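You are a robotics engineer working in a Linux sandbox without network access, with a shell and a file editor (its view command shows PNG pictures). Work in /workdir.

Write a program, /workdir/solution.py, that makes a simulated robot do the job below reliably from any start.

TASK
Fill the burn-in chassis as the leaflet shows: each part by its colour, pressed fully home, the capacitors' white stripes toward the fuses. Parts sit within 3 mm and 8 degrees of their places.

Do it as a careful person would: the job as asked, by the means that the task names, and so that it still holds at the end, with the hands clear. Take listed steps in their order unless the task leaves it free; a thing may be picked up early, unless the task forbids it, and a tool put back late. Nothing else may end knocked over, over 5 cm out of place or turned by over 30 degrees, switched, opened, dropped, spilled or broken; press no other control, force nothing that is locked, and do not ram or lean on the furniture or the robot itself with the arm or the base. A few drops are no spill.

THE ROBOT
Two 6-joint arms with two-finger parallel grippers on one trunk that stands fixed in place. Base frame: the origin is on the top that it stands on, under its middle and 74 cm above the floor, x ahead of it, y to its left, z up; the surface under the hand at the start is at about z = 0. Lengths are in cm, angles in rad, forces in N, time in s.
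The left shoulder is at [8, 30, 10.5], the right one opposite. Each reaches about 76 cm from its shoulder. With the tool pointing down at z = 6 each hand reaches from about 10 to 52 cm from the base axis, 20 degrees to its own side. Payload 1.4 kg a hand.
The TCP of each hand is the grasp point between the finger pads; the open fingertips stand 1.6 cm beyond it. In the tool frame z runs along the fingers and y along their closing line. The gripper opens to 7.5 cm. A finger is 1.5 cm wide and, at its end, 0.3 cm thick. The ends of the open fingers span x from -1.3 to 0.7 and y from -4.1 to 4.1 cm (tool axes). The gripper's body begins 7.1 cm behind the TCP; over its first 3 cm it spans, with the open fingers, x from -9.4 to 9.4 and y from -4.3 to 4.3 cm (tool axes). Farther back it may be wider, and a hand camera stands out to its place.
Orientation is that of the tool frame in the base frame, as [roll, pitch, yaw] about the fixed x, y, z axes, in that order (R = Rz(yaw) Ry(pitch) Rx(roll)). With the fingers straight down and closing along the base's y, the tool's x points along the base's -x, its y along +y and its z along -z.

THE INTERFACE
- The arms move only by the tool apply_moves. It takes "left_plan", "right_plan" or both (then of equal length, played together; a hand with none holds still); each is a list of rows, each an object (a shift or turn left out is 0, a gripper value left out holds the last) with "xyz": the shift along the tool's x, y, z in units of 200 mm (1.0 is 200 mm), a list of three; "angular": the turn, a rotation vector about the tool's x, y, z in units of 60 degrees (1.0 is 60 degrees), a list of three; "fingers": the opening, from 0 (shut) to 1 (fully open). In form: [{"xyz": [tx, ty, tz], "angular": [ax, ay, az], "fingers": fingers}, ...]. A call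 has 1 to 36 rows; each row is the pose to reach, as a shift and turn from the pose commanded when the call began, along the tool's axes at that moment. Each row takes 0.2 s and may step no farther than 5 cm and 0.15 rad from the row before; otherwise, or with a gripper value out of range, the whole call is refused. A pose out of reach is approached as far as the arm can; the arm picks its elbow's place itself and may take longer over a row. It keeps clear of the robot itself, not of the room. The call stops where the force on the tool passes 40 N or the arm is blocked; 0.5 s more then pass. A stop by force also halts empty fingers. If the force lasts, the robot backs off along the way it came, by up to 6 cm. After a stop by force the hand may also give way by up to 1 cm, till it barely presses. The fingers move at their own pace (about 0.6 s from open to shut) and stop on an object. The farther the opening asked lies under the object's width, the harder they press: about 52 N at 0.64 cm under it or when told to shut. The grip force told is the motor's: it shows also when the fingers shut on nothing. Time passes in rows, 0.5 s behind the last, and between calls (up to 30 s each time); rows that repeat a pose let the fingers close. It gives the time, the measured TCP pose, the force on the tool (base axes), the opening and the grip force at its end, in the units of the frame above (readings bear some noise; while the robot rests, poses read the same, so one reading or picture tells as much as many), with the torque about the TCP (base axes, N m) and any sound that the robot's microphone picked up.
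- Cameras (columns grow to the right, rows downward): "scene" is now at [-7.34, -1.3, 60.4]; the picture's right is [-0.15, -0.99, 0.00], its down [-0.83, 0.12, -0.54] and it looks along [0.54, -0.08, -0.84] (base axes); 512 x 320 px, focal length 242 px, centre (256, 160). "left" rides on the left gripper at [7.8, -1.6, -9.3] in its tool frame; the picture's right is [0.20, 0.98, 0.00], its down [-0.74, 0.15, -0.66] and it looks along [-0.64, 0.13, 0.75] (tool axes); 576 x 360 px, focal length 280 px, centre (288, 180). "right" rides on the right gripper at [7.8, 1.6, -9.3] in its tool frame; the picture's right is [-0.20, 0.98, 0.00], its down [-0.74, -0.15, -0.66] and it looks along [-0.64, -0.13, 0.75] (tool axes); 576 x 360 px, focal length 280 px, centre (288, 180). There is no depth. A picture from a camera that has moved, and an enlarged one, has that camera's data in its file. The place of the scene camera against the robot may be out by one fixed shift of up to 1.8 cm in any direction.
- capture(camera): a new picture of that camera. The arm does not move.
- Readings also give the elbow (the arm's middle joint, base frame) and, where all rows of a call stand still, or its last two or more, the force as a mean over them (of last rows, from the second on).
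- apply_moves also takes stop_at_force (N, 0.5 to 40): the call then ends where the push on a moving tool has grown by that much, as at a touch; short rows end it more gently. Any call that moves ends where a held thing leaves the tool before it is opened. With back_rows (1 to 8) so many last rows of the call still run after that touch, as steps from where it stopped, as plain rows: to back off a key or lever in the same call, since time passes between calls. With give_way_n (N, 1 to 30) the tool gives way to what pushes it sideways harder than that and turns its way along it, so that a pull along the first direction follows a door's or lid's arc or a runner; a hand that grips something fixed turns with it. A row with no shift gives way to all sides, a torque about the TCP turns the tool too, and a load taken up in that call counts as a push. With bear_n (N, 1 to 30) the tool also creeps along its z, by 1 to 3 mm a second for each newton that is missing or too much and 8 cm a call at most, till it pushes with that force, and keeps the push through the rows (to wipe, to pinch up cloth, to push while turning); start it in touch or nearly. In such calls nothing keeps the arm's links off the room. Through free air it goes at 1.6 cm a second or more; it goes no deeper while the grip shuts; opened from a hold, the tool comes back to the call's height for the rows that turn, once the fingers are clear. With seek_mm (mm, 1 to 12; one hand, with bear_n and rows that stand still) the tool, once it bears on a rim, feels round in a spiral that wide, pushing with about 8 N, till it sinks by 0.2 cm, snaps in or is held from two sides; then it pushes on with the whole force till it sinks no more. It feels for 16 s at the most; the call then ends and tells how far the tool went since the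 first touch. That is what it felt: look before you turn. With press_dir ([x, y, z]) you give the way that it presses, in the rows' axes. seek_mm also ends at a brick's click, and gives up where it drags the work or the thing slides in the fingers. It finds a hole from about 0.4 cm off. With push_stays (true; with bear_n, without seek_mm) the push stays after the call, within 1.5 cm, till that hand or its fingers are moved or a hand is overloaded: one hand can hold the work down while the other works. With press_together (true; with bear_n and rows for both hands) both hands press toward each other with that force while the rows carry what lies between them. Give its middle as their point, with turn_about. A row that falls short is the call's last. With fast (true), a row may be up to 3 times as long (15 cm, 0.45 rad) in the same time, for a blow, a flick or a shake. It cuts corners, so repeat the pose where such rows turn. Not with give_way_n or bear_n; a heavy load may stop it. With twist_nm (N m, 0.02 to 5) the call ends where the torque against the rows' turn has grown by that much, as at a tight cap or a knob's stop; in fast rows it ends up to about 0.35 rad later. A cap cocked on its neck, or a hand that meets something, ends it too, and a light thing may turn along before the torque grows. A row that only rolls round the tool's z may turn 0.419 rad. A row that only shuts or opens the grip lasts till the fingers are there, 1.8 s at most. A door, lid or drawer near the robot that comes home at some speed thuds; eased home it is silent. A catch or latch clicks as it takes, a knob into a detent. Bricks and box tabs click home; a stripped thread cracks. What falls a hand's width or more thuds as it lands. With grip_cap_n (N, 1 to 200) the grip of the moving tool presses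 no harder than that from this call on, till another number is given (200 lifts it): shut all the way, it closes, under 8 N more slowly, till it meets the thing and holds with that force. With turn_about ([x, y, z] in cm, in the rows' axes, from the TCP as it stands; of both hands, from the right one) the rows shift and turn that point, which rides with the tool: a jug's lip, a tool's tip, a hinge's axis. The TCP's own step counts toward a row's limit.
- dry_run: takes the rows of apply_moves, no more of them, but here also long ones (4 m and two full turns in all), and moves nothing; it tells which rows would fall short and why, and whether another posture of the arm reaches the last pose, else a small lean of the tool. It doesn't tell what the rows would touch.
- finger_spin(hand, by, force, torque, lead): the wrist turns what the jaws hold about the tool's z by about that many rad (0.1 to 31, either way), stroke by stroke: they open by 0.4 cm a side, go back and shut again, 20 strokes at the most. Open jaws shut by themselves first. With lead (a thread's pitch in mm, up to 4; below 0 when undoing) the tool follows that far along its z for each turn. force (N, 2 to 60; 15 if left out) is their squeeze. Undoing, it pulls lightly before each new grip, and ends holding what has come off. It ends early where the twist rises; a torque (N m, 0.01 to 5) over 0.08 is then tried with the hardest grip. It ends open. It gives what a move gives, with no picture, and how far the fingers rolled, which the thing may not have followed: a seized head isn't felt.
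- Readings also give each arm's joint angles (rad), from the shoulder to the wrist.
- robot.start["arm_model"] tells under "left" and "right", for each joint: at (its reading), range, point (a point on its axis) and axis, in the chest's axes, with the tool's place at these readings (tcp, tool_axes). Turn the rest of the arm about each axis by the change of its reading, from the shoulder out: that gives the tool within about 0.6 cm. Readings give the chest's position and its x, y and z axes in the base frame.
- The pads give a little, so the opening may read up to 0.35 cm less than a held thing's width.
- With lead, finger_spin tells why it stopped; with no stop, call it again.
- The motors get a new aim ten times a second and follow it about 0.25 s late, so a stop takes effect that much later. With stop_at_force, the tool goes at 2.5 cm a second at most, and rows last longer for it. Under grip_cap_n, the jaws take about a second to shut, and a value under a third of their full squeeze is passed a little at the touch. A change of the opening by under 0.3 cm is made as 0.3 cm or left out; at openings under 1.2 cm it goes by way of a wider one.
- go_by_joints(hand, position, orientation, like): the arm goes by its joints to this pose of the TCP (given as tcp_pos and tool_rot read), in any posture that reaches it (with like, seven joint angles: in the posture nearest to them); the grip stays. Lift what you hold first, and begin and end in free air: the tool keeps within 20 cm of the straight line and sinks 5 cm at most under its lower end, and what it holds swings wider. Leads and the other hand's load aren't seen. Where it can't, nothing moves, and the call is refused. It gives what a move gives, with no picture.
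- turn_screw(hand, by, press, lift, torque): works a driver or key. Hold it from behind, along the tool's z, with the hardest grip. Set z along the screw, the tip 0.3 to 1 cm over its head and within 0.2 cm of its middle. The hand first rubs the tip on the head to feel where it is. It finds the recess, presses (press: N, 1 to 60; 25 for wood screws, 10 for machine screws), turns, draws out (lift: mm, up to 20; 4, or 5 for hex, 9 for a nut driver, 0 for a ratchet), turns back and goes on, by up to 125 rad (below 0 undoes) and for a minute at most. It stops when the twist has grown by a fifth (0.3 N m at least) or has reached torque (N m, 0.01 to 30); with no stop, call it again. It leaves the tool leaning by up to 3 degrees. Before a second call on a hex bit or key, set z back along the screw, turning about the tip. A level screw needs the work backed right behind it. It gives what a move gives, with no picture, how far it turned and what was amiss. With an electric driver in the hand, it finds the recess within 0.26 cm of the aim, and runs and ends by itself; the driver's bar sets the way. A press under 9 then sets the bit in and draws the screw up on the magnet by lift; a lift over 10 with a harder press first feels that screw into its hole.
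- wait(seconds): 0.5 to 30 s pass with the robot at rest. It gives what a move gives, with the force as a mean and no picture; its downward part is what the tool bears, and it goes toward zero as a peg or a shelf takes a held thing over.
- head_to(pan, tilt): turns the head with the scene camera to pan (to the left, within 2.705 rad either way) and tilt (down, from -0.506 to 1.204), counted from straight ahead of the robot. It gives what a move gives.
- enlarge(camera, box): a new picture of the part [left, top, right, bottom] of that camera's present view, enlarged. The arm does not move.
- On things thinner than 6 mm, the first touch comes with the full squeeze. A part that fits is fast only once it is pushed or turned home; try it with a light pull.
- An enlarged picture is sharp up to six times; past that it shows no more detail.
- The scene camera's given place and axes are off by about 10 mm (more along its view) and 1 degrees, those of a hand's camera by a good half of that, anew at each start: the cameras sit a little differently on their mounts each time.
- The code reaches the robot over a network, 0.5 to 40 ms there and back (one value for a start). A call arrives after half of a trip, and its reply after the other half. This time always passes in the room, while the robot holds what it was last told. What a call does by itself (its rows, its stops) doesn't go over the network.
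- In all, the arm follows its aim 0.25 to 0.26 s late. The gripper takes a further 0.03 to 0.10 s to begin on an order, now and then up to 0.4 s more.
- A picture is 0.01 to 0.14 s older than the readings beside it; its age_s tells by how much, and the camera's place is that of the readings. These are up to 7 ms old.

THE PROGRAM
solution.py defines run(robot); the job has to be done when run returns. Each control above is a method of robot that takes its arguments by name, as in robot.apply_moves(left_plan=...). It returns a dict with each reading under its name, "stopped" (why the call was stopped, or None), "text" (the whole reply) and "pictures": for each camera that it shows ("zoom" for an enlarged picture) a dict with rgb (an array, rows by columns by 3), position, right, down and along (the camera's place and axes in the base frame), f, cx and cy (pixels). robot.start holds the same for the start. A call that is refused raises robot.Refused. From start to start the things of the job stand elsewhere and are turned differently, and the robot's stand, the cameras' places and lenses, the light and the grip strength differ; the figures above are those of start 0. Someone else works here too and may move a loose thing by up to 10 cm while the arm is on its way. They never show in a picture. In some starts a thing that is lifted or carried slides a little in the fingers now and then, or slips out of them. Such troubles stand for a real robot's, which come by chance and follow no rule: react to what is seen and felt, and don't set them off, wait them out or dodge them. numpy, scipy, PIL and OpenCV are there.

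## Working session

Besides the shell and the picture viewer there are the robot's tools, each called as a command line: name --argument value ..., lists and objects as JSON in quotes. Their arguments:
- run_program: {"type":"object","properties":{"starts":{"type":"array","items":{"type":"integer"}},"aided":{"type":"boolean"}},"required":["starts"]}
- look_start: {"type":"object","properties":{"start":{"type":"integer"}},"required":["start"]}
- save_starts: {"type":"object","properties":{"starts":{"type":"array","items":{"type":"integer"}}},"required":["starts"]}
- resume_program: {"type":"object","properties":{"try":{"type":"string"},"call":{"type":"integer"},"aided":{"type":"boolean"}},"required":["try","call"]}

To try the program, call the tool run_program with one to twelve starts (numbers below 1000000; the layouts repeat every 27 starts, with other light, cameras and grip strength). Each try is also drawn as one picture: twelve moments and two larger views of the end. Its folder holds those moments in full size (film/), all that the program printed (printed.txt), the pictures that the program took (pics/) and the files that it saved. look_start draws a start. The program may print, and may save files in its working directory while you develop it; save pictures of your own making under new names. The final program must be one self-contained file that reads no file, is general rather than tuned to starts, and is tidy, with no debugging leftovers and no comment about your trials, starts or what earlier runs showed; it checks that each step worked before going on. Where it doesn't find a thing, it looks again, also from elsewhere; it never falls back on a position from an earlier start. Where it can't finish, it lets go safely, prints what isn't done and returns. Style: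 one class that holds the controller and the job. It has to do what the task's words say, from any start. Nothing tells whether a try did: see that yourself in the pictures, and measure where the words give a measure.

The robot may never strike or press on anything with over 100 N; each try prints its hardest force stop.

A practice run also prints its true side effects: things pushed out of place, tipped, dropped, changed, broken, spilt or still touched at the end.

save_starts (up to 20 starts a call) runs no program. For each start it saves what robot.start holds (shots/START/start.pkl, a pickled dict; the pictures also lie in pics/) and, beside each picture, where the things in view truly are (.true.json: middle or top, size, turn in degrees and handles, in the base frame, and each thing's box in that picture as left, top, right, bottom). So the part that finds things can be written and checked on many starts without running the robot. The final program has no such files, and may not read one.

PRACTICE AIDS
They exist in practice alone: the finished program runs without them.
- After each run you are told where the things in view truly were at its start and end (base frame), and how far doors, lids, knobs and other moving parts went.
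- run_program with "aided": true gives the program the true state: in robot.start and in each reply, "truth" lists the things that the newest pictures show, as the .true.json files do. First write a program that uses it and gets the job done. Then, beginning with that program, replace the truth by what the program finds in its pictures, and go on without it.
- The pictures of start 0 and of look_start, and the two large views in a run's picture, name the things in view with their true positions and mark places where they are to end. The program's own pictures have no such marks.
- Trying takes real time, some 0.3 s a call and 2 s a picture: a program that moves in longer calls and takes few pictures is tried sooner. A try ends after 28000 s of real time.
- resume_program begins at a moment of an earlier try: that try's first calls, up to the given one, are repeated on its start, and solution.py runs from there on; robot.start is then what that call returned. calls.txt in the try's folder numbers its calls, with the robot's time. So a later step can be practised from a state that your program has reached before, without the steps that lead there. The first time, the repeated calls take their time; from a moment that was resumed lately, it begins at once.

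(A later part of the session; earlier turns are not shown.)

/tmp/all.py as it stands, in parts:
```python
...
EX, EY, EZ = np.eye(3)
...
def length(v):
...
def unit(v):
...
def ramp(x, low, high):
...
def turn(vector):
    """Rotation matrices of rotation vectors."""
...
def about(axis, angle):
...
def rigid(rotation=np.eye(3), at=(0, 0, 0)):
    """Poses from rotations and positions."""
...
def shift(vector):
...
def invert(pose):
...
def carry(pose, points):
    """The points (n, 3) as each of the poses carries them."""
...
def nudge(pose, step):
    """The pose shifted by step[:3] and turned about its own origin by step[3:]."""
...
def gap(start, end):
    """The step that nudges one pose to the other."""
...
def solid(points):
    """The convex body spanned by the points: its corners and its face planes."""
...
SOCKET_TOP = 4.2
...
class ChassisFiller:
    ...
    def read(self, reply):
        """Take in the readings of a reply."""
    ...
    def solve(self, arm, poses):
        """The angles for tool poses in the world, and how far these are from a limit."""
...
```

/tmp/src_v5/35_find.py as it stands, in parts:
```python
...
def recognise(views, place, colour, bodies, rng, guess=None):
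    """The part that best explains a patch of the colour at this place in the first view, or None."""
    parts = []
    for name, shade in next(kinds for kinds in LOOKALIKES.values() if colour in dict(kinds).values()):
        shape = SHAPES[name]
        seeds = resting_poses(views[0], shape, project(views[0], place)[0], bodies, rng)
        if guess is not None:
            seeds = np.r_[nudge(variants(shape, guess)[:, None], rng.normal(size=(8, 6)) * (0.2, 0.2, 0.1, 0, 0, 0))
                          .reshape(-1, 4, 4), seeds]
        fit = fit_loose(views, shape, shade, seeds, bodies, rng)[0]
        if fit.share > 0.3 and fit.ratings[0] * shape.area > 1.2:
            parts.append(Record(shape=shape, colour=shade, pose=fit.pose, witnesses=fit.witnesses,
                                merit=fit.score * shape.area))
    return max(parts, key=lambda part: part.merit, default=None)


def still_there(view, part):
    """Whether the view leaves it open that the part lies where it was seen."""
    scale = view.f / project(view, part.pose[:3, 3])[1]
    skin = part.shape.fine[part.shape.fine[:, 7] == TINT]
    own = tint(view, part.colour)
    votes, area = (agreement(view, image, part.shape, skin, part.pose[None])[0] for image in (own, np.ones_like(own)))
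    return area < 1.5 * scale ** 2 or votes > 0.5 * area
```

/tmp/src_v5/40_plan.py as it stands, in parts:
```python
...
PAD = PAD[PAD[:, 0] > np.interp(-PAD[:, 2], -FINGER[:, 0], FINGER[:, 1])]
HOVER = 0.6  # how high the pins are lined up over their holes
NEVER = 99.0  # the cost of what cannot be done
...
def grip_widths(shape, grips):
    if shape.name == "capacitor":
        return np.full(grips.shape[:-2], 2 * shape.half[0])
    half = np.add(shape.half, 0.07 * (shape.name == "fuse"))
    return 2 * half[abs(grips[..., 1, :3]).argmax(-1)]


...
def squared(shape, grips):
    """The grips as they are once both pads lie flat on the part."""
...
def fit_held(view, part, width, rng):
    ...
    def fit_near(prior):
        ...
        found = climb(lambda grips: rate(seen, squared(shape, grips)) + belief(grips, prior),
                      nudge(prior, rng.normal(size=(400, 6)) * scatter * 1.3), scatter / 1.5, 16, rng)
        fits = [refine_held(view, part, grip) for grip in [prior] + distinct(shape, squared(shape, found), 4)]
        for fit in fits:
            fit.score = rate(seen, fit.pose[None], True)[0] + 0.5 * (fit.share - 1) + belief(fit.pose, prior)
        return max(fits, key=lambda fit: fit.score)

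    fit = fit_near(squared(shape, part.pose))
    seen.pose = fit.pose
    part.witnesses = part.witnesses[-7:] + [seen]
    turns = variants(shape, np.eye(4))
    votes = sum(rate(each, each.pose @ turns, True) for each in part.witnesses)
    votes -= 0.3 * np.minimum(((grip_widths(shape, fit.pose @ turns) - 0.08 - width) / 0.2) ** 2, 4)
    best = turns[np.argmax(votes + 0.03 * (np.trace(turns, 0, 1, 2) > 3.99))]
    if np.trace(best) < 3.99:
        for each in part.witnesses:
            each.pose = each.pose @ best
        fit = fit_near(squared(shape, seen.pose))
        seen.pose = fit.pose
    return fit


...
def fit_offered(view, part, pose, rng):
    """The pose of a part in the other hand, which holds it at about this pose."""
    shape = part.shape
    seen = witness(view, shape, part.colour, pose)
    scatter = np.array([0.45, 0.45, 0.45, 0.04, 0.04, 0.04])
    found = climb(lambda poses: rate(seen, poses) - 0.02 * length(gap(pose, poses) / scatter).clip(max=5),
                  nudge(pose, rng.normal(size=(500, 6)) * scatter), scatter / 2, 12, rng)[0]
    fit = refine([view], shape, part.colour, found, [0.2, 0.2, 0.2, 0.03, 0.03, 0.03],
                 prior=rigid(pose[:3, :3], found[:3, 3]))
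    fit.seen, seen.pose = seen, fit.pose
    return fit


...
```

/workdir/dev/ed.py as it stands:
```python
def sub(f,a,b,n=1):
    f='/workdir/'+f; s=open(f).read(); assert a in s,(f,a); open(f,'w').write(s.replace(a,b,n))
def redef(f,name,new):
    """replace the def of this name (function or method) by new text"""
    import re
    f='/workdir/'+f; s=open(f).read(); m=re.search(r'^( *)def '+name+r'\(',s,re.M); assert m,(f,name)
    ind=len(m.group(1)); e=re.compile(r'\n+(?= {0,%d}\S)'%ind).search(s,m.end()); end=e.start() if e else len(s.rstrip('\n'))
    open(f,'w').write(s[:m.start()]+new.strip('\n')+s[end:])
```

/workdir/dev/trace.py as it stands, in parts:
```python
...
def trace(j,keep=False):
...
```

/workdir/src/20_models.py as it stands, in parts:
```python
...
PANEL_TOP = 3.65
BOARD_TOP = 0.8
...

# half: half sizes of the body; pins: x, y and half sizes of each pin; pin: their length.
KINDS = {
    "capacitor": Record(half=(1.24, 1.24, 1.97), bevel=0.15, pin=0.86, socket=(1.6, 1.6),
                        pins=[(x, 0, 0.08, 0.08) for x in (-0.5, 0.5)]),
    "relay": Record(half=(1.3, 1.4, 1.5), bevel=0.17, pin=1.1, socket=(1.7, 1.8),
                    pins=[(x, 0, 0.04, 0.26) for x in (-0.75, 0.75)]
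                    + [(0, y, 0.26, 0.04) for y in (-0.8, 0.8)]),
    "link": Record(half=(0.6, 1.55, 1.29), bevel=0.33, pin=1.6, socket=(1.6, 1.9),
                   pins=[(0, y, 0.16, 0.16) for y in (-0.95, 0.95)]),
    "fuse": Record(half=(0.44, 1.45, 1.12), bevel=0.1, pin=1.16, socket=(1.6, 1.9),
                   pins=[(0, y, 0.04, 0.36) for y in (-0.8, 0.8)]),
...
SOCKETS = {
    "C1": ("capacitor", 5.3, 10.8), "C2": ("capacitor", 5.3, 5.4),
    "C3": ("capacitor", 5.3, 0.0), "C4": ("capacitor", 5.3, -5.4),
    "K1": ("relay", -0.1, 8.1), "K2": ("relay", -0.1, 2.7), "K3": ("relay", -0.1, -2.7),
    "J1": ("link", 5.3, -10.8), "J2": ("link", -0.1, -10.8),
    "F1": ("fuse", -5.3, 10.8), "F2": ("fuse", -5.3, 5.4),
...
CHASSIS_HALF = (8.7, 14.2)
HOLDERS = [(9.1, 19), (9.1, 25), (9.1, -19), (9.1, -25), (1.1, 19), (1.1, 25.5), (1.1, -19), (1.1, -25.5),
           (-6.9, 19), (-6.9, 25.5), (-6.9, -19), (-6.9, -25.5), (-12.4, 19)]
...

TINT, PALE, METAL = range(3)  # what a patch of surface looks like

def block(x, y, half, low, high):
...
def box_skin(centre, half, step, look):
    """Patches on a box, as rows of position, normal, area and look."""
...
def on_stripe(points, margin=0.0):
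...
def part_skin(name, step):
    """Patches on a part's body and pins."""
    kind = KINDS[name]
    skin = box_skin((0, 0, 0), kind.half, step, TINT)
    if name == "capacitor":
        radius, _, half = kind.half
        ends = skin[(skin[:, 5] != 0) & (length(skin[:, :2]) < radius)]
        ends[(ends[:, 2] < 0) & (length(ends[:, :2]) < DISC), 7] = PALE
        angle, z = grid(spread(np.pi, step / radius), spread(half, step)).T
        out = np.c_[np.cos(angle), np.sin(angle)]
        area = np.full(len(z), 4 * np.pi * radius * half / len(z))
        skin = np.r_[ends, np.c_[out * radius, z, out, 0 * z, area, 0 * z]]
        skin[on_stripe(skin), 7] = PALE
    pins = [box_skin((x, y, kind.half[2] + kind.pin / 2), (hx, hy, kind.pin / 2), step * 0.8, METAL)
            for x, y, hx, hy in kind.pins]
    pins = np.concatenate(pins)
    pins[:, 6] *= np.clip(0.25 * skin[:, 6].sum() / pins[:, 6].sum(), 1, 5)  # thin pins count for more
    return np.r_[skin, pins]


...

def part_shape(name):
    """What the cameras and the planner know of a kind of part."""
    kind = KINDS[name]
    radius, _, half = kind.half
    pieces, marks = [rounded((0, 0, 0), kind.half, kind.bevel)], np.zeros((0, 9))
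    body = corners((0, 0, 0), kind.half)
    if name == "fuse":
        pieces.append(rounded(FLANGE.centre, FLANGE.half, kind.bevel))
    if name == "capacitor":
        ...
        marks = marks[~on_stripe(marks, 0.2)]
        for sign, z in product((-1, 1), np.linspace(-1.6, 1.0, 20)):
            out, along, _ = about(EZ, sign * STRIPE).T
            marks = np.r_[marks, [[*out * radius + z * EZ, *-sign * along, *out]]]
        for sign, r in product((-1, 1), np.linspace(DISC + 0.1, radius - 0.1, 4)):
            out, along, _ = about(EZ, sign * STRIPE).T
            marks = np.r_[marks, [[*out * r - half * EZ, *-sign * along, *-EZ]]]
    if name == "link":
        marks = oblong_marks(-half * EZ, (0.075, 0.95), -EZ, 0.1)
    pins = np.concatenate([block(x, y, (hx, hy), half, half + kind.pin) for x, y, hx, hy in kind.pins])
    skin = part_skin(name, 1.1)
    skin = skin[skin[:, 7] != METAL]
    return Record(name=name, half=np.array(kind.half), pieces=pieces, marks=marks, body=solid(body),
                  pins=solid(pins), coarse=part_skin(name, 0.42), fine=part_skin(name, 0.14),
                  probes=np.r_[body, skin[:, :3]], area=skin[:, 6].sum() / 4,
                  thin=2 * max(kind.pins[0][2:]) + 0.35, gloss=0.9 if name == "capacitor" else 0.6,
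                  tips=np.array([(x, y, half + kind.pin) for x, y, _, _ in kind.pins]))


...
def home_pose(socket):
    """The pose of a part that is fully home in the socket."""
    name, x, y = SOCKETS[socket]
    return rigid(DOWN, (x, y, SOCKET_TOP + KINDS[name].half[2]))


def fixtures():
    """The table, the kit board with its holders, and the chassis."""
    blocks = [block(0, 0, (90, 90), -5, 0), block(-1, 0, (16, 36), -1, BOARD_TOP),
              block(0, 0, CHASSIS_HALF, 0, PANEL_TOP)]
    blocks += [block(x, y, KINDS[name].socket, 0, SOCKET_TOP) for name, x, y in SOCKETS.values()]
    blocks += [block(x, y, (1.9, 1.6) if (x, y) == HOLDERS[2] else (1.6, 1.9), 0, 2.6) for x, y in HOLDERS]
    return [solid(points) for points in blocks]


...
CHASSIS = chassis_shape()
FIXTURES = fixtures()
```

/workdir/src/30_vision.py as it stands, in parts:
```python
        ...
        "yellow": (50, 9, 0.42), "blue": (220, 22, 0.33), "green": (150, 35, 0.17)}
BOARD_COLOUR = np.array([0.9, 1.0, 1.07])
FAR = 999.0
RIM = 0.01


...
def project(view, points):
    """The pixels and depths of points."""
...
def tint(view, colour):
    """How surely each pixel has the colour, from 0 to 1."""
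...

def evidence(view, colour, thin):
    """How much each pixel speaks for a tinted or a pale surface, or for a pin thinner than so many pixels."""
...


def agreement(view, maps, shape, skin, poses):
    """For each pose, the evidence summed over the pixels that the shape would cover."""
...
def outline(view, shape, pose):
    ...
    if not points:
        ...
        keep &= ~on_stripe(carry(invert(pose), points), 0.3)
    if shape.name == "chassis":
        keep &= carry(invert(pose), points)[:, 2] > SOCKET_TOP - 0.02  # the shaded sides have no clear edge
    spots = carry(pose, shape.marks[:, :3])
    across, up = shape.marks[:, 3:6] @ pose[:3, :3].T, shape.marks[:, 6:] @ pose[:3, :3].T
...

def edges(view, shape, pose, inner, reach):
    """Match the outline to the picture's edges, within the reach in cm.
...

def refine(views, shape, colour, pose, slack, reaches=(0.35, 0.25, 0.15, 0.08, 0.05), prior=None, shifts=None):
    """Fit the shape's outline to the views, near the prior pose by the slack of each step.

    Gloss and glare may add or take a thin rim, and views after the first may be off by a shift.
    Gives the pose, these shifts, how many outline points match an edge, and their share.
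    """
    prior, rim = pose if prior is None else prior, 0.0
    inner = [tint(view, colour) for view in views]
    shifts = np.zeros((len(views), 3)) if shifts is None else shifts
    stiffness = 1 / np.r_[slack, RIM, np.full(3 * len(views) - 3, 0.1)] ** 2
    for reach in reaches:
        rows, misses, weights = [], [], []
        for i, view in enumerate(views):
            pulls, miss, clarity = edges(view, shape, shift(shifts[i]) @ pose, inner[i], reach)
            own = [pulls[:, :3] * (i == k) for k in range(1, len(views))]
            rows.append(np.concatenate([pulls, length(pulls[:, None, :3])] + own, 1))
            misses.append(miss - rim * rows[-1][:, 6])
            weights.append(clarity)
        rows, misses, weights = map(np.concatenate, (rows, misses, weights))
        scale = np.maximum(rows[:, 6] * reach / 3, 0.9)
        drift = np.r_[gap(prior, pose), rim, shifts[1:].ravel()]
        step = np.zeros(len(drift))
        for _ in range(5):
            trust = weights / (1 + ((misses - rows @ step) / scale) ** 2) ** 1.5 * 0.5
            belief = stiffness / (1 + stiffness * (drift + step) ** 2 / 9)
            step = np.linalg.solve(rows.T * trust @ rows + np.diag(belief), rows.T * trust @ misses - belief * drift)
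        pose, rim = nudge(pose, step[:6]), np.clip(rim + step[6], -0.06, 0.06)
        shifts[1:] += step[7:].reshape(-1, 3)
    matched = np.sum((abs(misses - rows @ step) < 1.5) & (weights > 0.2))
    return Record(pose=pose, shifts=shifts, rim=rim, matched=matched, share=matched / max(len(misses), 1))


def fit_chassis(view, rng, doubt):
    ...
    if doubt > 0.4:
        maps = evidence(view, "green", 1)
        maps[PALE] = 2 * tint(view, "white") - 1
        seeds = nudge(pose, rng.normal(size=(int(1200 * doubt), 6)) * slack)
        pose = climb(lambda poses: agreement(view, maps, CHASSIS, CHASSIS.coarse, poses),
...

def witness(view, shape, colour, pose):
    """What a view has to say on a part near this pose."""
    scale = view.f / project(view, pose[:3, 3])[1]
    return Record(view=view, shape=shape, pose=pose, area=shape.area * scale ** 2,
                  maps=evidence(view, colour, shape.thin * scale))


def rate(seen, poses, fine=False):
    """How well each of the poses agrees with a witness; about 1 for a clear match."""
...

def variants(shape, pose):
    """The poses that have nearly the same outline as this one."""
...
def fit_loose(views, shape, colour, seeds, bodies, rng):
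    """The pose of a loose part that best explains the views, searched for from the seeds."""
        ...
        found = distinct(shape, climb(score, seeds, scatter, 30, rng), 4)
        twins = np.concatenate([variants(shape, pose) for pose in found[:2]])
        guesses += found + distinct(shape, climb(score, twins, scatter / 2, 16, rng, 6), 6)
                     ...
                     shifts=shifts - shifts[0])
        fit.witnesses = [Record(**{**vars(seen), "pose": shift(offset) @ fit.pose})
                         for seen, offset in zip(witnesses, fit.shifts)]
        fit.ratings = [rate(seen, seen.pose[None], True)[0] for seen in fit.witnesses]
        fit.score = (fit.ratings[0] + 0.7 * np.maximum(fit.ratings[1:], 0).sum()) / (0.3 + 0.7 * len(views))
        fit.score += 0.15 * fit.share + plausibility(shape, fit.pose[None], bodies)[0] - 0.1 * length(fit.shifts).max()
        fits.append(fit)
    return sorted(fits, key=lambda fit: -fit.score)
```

View /tmp/a.png

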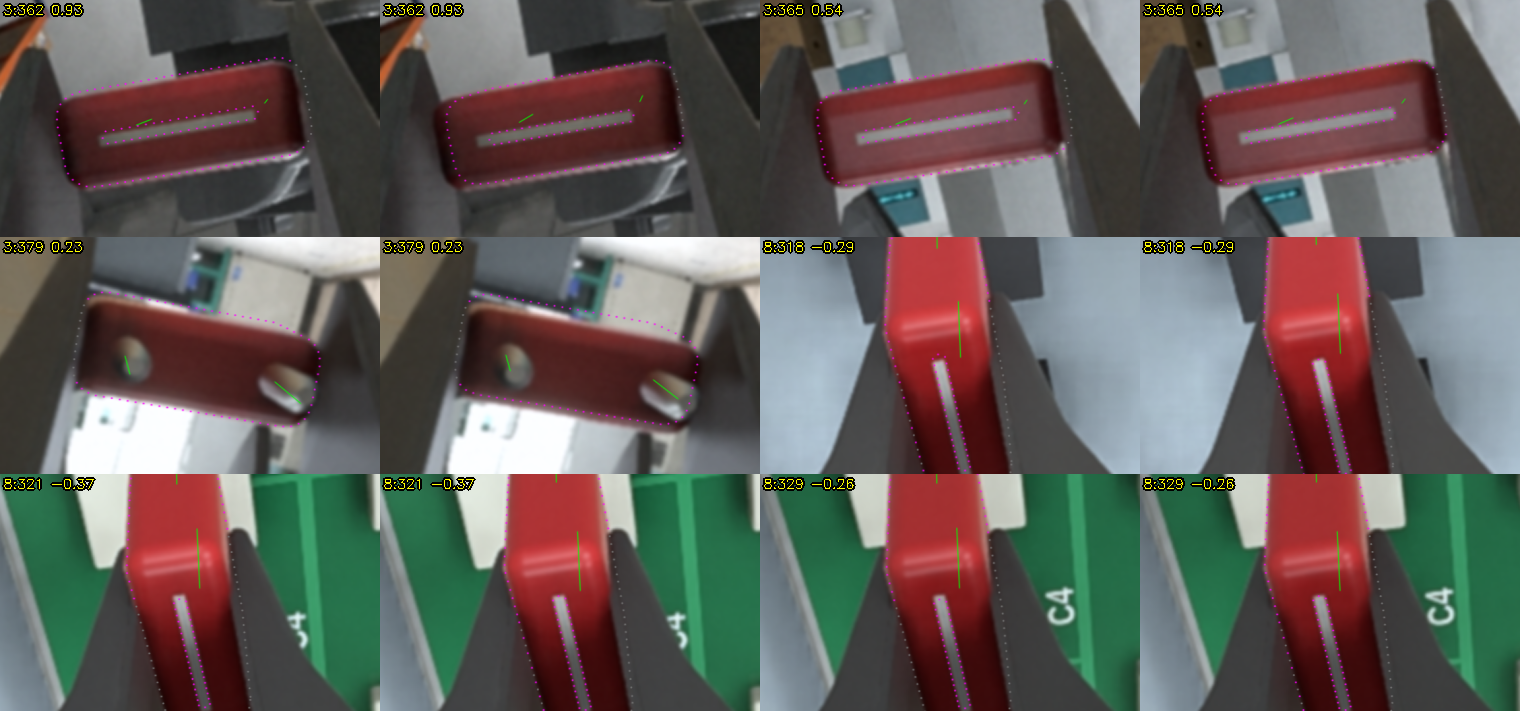

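```bash
cd /workdir; cat > /tmp/e.py <<'E'
exec(open('/workdir/dev/ed.py').read())
redef('src/30_vision.py','refine','''
def refine(views, shape, colour, pose, slack, reaches=(0.35, 0.25, 0.15, 0.08, 0.05), prior=None, shifts=None):
    """Fit the shape's outline to the views, near the prior pose by the slack of each step.

    Views after the first may be off by a shift of their own. Gives the pose, these shifts,
    how many outline points match an edge, and their share of the visible ones.
    """
    prior = pose if prior is None else prior
    inner = [tint(view, colour) for view in views]
    shifts = np.zeros((len(views), 3)) if shifts is None else shifts
    stiffness = 1 / np.r_[slack, np.full(3 * len(views) - 3, 0.1)] ** 2
    for reach in reaches:
        rows, misses, weights = [], [], []
        for i, view in enumerate(views):
            pulls, miss, clarity = edges(view, shape, shift(shifts[i]) @ pose, inner[i], reach)
            rows.append(np.concatenate([pulls] + [pulls[:, :3] * (i == k) for k in range(1, len(views))], 1))
            misses.append(miss)
            weights.append(clarity)
        rows, misses, weights = map(np.concatenate, (rows, misses, weights))
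        scale = np.maximum(length(rows[:, :3]) * reach / 3, 0.9)
        drift = np.r_[gap(prior, pose), shifts[1:].ravel()]
        step = np.zeros(len(drift))
        for _ in range(5):
            trust = weights / (1 + ((misses - rows @ step) / scale) ** 2) ** 1.5 * 0.5
            belief = stiffness / (1 + stiffness * (drift + step) ** 2 / 9)
            information = rows.T * trust @ rows + np.diag(belief)
            step = np.linalg.solve(information, rows.T * trust @ misses - belief * drift)
        pose = nudge(pose, step[:6])
        shifts[1:] += step[6:].reshape(-1, 3)
    matched = np.sum((abs(misses - rows @ step) < 1.5) & (weights > 0.2))
    return Record(pose=pose, shifts=shifts, matched=matched, share=matched / max(len(misses), 1))
''')
sub('src/30_vision.py','\nRIM = 0.01','')
sub('src/30_vision.py','''    if shape.name == "chassis":
        keep &= carry(invert(pose), points)[:, 2] > SOCKET_TOP - 0.02  # the shaded sides have no clear edge
''','''    elif shape.name == "chassis":
        keep &= carry(invert(pose), points)[:, 2] > SOCKET_TOP - 0.02  # the shaded sides have no clear edge
    else:  # a face that is seen nearly edge on mirrors what lies behind it
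        sight = unit(view.pose[:3, 3] - points)
        out = normals @ view.pose[:3, :2].T
        out = unit(out - sight * np.sum(out * sight, 1, keepdims=True)) @ pose[:3, :3]
        facing = np.sum(np.sign(out) * (abs(out) > 0.96) * (sight @ pose[:3, :3]), 1)
        keep &= (facing < 0.015) | (facing > GRAZE)
''')
sub('src/30_vision.py','FAR = 999.0','FAR = 999.0\nGRAZE = 0.2')
E
python3 /tmp/e.py; for r in 0.0 0.12 0.2 0.28; do sed -i "s/^GRAZE = .*/GRAZE = $r/" src/30_vision.py; echo GRAZE $r; python3 dev/t15.py; done;  sed -i "s/^GRAZE = .*/GRAZE = 0.2/" src/30_vision.py; python3 /tmp/a.py
```

```text
GRAZE 0.0
capacitor 40 old -0.04 sd 0.14 | new -0.04 sd 0.13 max 0.33 share 0.95 rim 0.000 sd 0.000
link 32 old -0.01 sd 0.24 | new -0.01 sd 0.25 max 0.97 share 0.86 rim 0.000 sd 0.000
fuse 37 old -0.01 sd 0.13 | new 0.02 sd 0.08 max 0.19 share 0.92 rim 0.000 sd 0.000
relay 39 old -0.02 sd 0.13 | new -0.01 sd 0.13 max 0.52 share 0.94 rim 0.000 sd 0.000
GRAZE 0.12
capacitor 40 old -0.04 sd 0.14 | new -0.04 sd 0.13 max 0.33 share 0.95 rim 0.000 sd 0.000
link 32 old -0.01 sd 0.24 | new -0.05 sd 0.15 max 0.40 share 0.88 rim 0.000 sd 0.000
fuse 37 old -0.01 sd 0.13 | new 0.02 sd 0.08 max 0.22 share 0.91 rim 0.000 sd 0.000
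relay 39 old -0.02 sd 0.13 | new -0.01 sd 0.13 max 0.51 share 0.95 rim 0.000 sd 0.000
GRAZE 0.2
capacitor 40 old -0.04 sd 0.14 | new -0.04 sd 0.13 max 0.33 share 0.95 rim 0.000 sd 0.000
link 32 old -0.01 sd 0.24 | new -0.05 sd 0.15 max 0.40 share 0.88 rim 0.000 sd 0.000
fuse 37 old -0.01 sd 0.13 | new 0.02 sd 0.09 max 0.22 share 0.91 rim 0.000 sd 0.000
relay 39 old -0.02 sd 0.13 | new -0.01 sd 0.13 max 0.51 share 0.95 rim 0.000 sd 0.000
GRAZE 0.28
capacitor 40 old -0.04 sd 0.14 | new -0.04 sd 0.13 max 0.33 share 0.95 rim 0.000 sd 0.000
link 32 old -0.01 sd 0.24 | new -0.05 sd 0.15 max 0.40 share 0.89 rim 0.000 sd 0.000
fuse 37 old -0.01 sd 0.13 | new 0.02 sd 0.09 max 0.22 share 0.91 rim 0.000 sd 0.000
relay 39 old -0.02 sd 0.13 | new -0.01 sd 0.13 max 0.51 share 0.96 rim 0.000 sd 0.000
025_start3 362 lean -35 roll  -0 at [-0.83  0.06  1.64] lean -27 roll  -0 at [-0.89  0.    1.93] 0.26
025_start3 365 lean -35 roll   0 at [-0.86  0.09  1.63] lean -32 roll  -1 at [-0.87 -0.    1.73] 0.09
025_start3 379 lean 150 roll 180 at [-1.18  0.    2.07] lean 146 roll 180 at [-1.3   0.02  2.12] 0.11
025_start8 318 lean  -2 roll  90 at [-0.09 -0.01  1.49] lean   0 roll  90 at [0.08 0.02 1.23] -0.32
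025_start8 321 lean   2 roll  90 at [-0.22 -0.03  1.61] lean   0 roll  90 at [0.03 0.01 1.28] -0.40
025_start8 329 lean   2 roll  90 at [-0.15 -0.02  1.52] lean   0 roll  90 at [0.03 0.01 1.28] -0.30
025_start8 334 lean   0 roll  90 at [-0.13 -0.02  1.5 ] lean  -0 roll  90 at [0.05 0.02 1.25] -0.31
025_start8 337 lean   1 roll  90 at [-0.16 -0.02  1.53] lean   0 roll  90 at [0.03 0.01 1.28] -0.31
```

```bash
cd /workdir; cat > /tmp/e.py <<'E'
exec(open('/workdir/dev/ed.py').read())
M='src/20_models.py'; V='src/30_vision.py'; F='src/35_find.py'; P='src/40_plan.py'
sub(V,'(facing > GRAZE)','(facing > 0.2)'); sub(V,'\nGRAZE = 0.2','')
# --- models
sub(M,'''# half: half sizes of the body; pins: x, y and half sizes of each pin; pin: their length.''','''# half: half sizes of the body; label: those of the print on its top; pin: the length of its pins;
# pins: x, y and half sizes of each of them.''')
sub(M,'bevel=0.17, pin=1.1,','bevel=0.17, label=(0.6, 0.65), pin=1.1,')
sub(M,'bevel=0.33, pin=1.6,','bevel=0.33, label=(0.075, 0.95), pin=1.6,')
sub(M,'bevel=0.1, pin=1.16,','bevel=0.1, label=(0.25, 0.45), pin=1.16,')
sub(M,'(0.075, 0.95), -EZ, 0.1)','kind.label, -EZ, 0.1)')
sub(M,'TINT, PALE, METAL = range(3)','TINT, PALE, METAL, PRINT = range(4)')
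sub(M,'''        skin[on_stripe(skin), 7] = PALE
    pins =''','''        skin[on_stripe(skin), 7] = PALE
        label = skin[:0]
    else:
        label = box_skin((0, 0, 0), (*kind.label, kind.half[2]), step * 0.8, PRINT)
        label = label[label[:, 5] < 0]
        label[:, 6] = 0.09 * skin[:, 6].sum() / len(label)
    pins =''')
sub(M,'return np.r_[skin, pins]','return np.r_[skin, label, pins]')
sub(M,'"""Patches on a part\'s body and pins."""','"""Patches on a part\'s body, label and pins; the small ones count for more than their area."""')
sub(M,'  # thin pins count for more','')
sub(M,'''    skin = skin[skin[:, 7] != METAL]
    return Record(name=name,''','''    skin = skin[skin[:, 7] <= PALE]
    return Record(name=name, turns=look_alike_turns(name),''')
sub(M,'''def part_shape(name):''','''def look_alike_turns(name):
    """The turns that leave a part's outline nearly the same; the first is no turn."""
    if name == "capacitor":
        spins = about(EY, [[0], [np.pi]]) @ about(EZ, np.arange(24) * np.pi / 12)
    else:
        spins, half = Rotation.create_group("O").as_matrix().round(), KINDS[name].half
        spins = spins[abs(abs(spins) @ half - half).max(1) < 0.4]
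        spins = spins[np.argsort(-np.trace(spins, 0, 1, 2))]
    return rigid(spins.reshape(-1, 3, 3))


def part_shape(name):''')
redef(M,'fixtures','''
def chassis_bodies():
    blocks = [block(x, y, KINDS[name].socket, 0, SOCKET_TOP) for name, x, y in SOCKETS.values()]
    return [solid(points) for points in blocks + [block(0, 0, CHASSIS_HALF, 0, PANEL_TOP)]]
''')
sub(M,'FIXTURES = fixtures()','''CHASSIS_BODIES = chassis_bodies()
GROUND = [solid(block(0, 0, (90, 90), -5, 0)), solid(block(-1, 0, (16, 36), -1, BOARD_TOP))]  # table and kit board
HOLDER_BODIES = [solid(block(x, y, (1.9, 1.6) if (x, y) == HOLDERS[2] else (1.6, 1.9), 0, 2.6)) for x, y in HOLDERS]''')
sub(M,'"""The pose of a part that is fully home in the socket."""','"""The pose on the chassis of a part that is fully home in the socket."""')
# --- vision
redef(V,'evidence','''
def morph(image, operation, size):
    return cv2.morphologyEx(image, operation, np.ones([int(size / 2) * 2 + 3] * 2, np.uint8))


def evidence(view, shape, colour, scale):
    """How much each pixel speaks for each look of a patch, at so many pixels to the cm."""
    _, saturation, value = cv2.split(view.hsv)
    own, whiteness, level = tint(view, colour), value * (1 - saturation), value + 0.05
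    grey = ramp(saturation, 0.13, 0.07) * ramp(value, 0.28, 0.4)
    against = 1 - 0.5 * np.maximum(ramp(saturation, 0.4, 0.55), ramp(value, 0.3, 0.2))
    glint = ramp(morph(whiteness, cv2.MORPH_TOPHAT, shape.thin * scale) / level, 0.1, 0.3)
    notch = morph(own, cv2.MORPH_BLACKHAT, shape.thin * scale)
    strokes = morph(*(value, cv2.MORPH_BLACKHAT) if colour in DARK_PRINT else (whiteness, cv2.MORPH_TOPHAT), scale / 4)
    return np.stack([own - against * (1 - own),
                     0.4 * grey + 0.4 * ramp(saturation, 0.26, 0.1) - 0.2 - own,
                     0.9 * glint + notch - 0.55 - 1.1 * (1 - own) * ramp(saturation, 0.25, 0.45),
                     morph(ramp(strokes / level, 0.06, 0.2), cv2.MORPH_DILATE, scale / 5) - 0.5])
''')
sub(V,'BOARD_COLOUR =','DARK_PRINT = ("orange", "yellow")  # parts of other colours bear a white print\nBOARD_COLOUR =')
sub(V,'''        maps = evidence(view, "green", 1)
        maps[PALE] = 2 * tint(view, "white") - 1
''','''        maps = 2 * np.stack([tint(view, "green"), tint(view, "white")]) - 1
''')
redef(V,'witness','''
def witness(view, shape, colour, pose):
    """What a view has to say on a part near this pose."""
    scale = view.f / project(view, pose[:3, 3])[1]
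    return Record(view=view, shape=shape, area=shape.area * scale ** 2, maps=evidence(view, shape, colour, scale))
''')
redef(V,'variants','''
def vote(seen, pose):
    """How well the witness agrees with each way round that a part with the outline of this pose may be."""
    return rate(seen, pose @ seen.shape.turns, True)
''')
sub(V,'np.concatenate([variants(shape, pose) for pose in found[:2]])','np.concatenate([pose @ shape.turns for pose in found[:2]])')
sub(V,'''        fit.witnesses = [Record(**{**vars(seen), "pose": shift(offset) @ fit.pose})
                         for seen, offset in zip(witnesses, fit.shifts)]
        fit.ratings = [rate(seen, seen.pose[None], True)[0] for seen in fit.witnesses]
''','''        fit.ratings = [rate(seen, shift([offset]) @ fit.pose, True)[0] for seen, offset in zip(witnesses, fit.shifts)]
''')
sub(V,'''    return sorted(fits, key=lambda fit: -fit.score)''','''    fit = max(fits, key=lambda fit: fit.score)
    fit.votes = sum(vote(seen, shift(offset) @ fit.pose) for seen, offset in zip(witnesses, fit.shifts))
    return fit''')
sub(F,'''            seeds = np.r_[nudge(variants(shape, guess)[:, None], rng.normal(size=(8, 6)) * (0.2, 0.2, 0.1, 0, 0, 0))
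                          .reshape(-1, 4, 4), seeds]
        fit = fit_loose(views, shape, shade, seeds, bodies, rng)[0]''','''            near = nudge(guess, rng.normal(size=(8, 1, 6)) * (0.2, 0.2, 0.1, 0, 0, 0)) @ shape.turns
            seeds = np.r_[near.reshape(-1, 4, 4), seeds]
        fit = fit_loose(views, shape, shade, seeds, bodies, rng)''')
sub(F,'''pose=fit.pose, witnesses=fit.witnesses,
                                merit''','''pose=fit.pose, votes=fit.votes, merit''')
# --- grips
sub(P,'half = np.add(shape.half, 0.07 * (shape.name == "fuse"))','half = shape.half + 0.07 * (shape.name == "fuse") + KINDS[shape.name].pin / 2 * EZ')
sub(P,'''    seen.pose = fit.pose
    part.witnesses = part.witnesses[-7:] + [seen]
    turns = variants(shape, np.eye(4))
    votes = sum(rate(each, each.pose @ turns, True) for each in part.witnesses)
    votes -= 0.3 * np.minimum(((grip_widths(shape, fit.pose @ turns) - 0.08 - width) / 0.2) ** 2, 4)
    best = turns[np.argmax(votes + 0.03 * (np.trace(turns, 0, 1, 2) > 3.99))]
    if np.trace(best) < 3.99:
        for each in part.witnesses:
            each.pose = each.pose @ best
        fit = fit_near(squared(shape, seen.pose))
        seen.pose = fit.pose
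    return fit''','''    misfit = (grip_widths(shape, fit.pose @ shape.turns) - PAD_GIVE - width) / 0.2
    part.votes = part.votes + vote(seen, fit.pose) - 0.3 * np.minimum(misfit ** 2, 4)
    if part.votes.max() > part.votes[0] + 0.03:
        best = shape.turns[part.votes.argmax()]
        part.votes = part.votes[abs(best @ shape.turns[:, None] - shape.turns).sum((2, 3)).argmin(1)]
        fit = fit_near(squared(shape, fit.pose @ best))
    fit.shown = tinted_share(view, part, fit.pose)
    return fit''')
sub(P,'HOVER = 0.6','PAD_GIVE = 0.08  # by how much the opening reads less than a held part\'s width\nHOVER = 0.6')
sub(P,'    fit.seen, seen.pose = seen, fit.pose\n','    fit.votes = vote(seen, fit.pose)\n')
redef(F,'still_there','''
def tinted_share(view, part, pose):
    """How much of the part's coloured surface shows its colour, if it has this pose; 1 if it is hidden."""
    scale = view.f / project(view, pose[:3, 3])[1]
    skin = part.shape.fine[part.shape.fine[:, 7] == TINT]
    own = tint(view, part.colour)
    votes, area = (agreement(view, image, part.shape, skin, pose[None])[0] for image in (own, np.ones_like(own)))
    return votes / area if area > 1.2 * scale ** 2 else 1.0


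def still_there(view, part):
    """Whether the view leaves it open that the part lies where it was seen."""
    return tinted_share(view, part, part.pose) > 0.5
''')
E
python3 /tmp/e.py; grep -n "FIXTURES\|witnesses\|variants(\|home_pose\|self.room" src/*.py | grep -v "^src/30" | cut -c1-170
```

```text
src/20_models.py:189:def home_pose(socket):
src/40_plan.py:149:    home = home_pose(socket)
src/50_ctl.py:23:        self.room = []  # what stands still, the parts in their sockets included
src/50_ctl.py:160:        return self.room + self.loose_bodies() + self.frame(arm) + self.hand(other) + self.limbs(other)
src/55_cal.py:99:                colours.append(board_colours(mask_off(view, self.room + self.screens(arm))))
src/55_cal.py:127:                    self.room = list(FIXTURES)
src/55_cal.py:130:                    colours = board_colours(mask_off(whole, FIXTURES + self.arm_bodies()))
src/55_cal.py:143:                        self.room.append(solid(carry(sheet, LEAFLET)))
src/55_cal.py:149:        return [body for body in self.room + self.loose_bodies(without) if distance([body], place[None], 6)[0] < 6]
src/55_cal.py:155:                      if still_there(mask_off(view, self.room + screens + self.loose_bodies(part)), part)]
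src/55_cal.py:158:            spots = coloured_spots(view, self.room[len(FIXTURES):] + screens + self.loose_bodies())
src/55_cal.py:164:            close = mask_off(close, self.room + screens + self.loose_bodies())
src/60_plan.py:6:        tools = home_pose(socket) @ invert(grips)
src/60_plan.py:13:            grips, tools, bodies = grips[fine], tools[fine], self.room + self.loose_bodies()
src/60_plan.py:69:        shape, ground, loose = part.shape, FIXTURES[:2], self.loose_bodies(part)
src/60_plan.py:70:        walls = self.room[2:] + self.frame(arm)
src/60_plan.py:123:        bodies = self.room + self.loose_bodies() + self.frame(giver)
src/70_job.py:9:        place, bodies = part.pose[:3, 3], self.room + self.screens(arm) + self.loose_bodies(part)
src/70_job.py:75:        bodies = self.room + self.screens(arm) + self.loose_bodies(part)
src/70_job.py:95:        part.witnesses.append(fit.seen)
src/70_job.py:131:        places[:, 2] = BOARD_TOP * (distance(FIXTURES[1:2], places) < 0)
src/70_job.py:133:        places = places[abs(distance(FIXTURES[1:2], places * (1, 1, 0) - EZ * 0.5)) > 0.45]
src/70_job.py:154:        bodies = self.room[len(FIXTURES):] + self.loose_bodies() + self.screens(arm)
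src/70_job.py:180:        touch = home_pose(socket) @ shift(shape.half[2] * EZ)
src/70_job.py:235:        bodies = self.room[len(FIXTURES):] + [moved(body, tool) for body in finger_bodies(arm.width)]
src/70_job.py:240:        part, home = arm.held, home_pose(socket)
src/70_job.py:267:        self.room.append(moved(part.shape.body, home))
```

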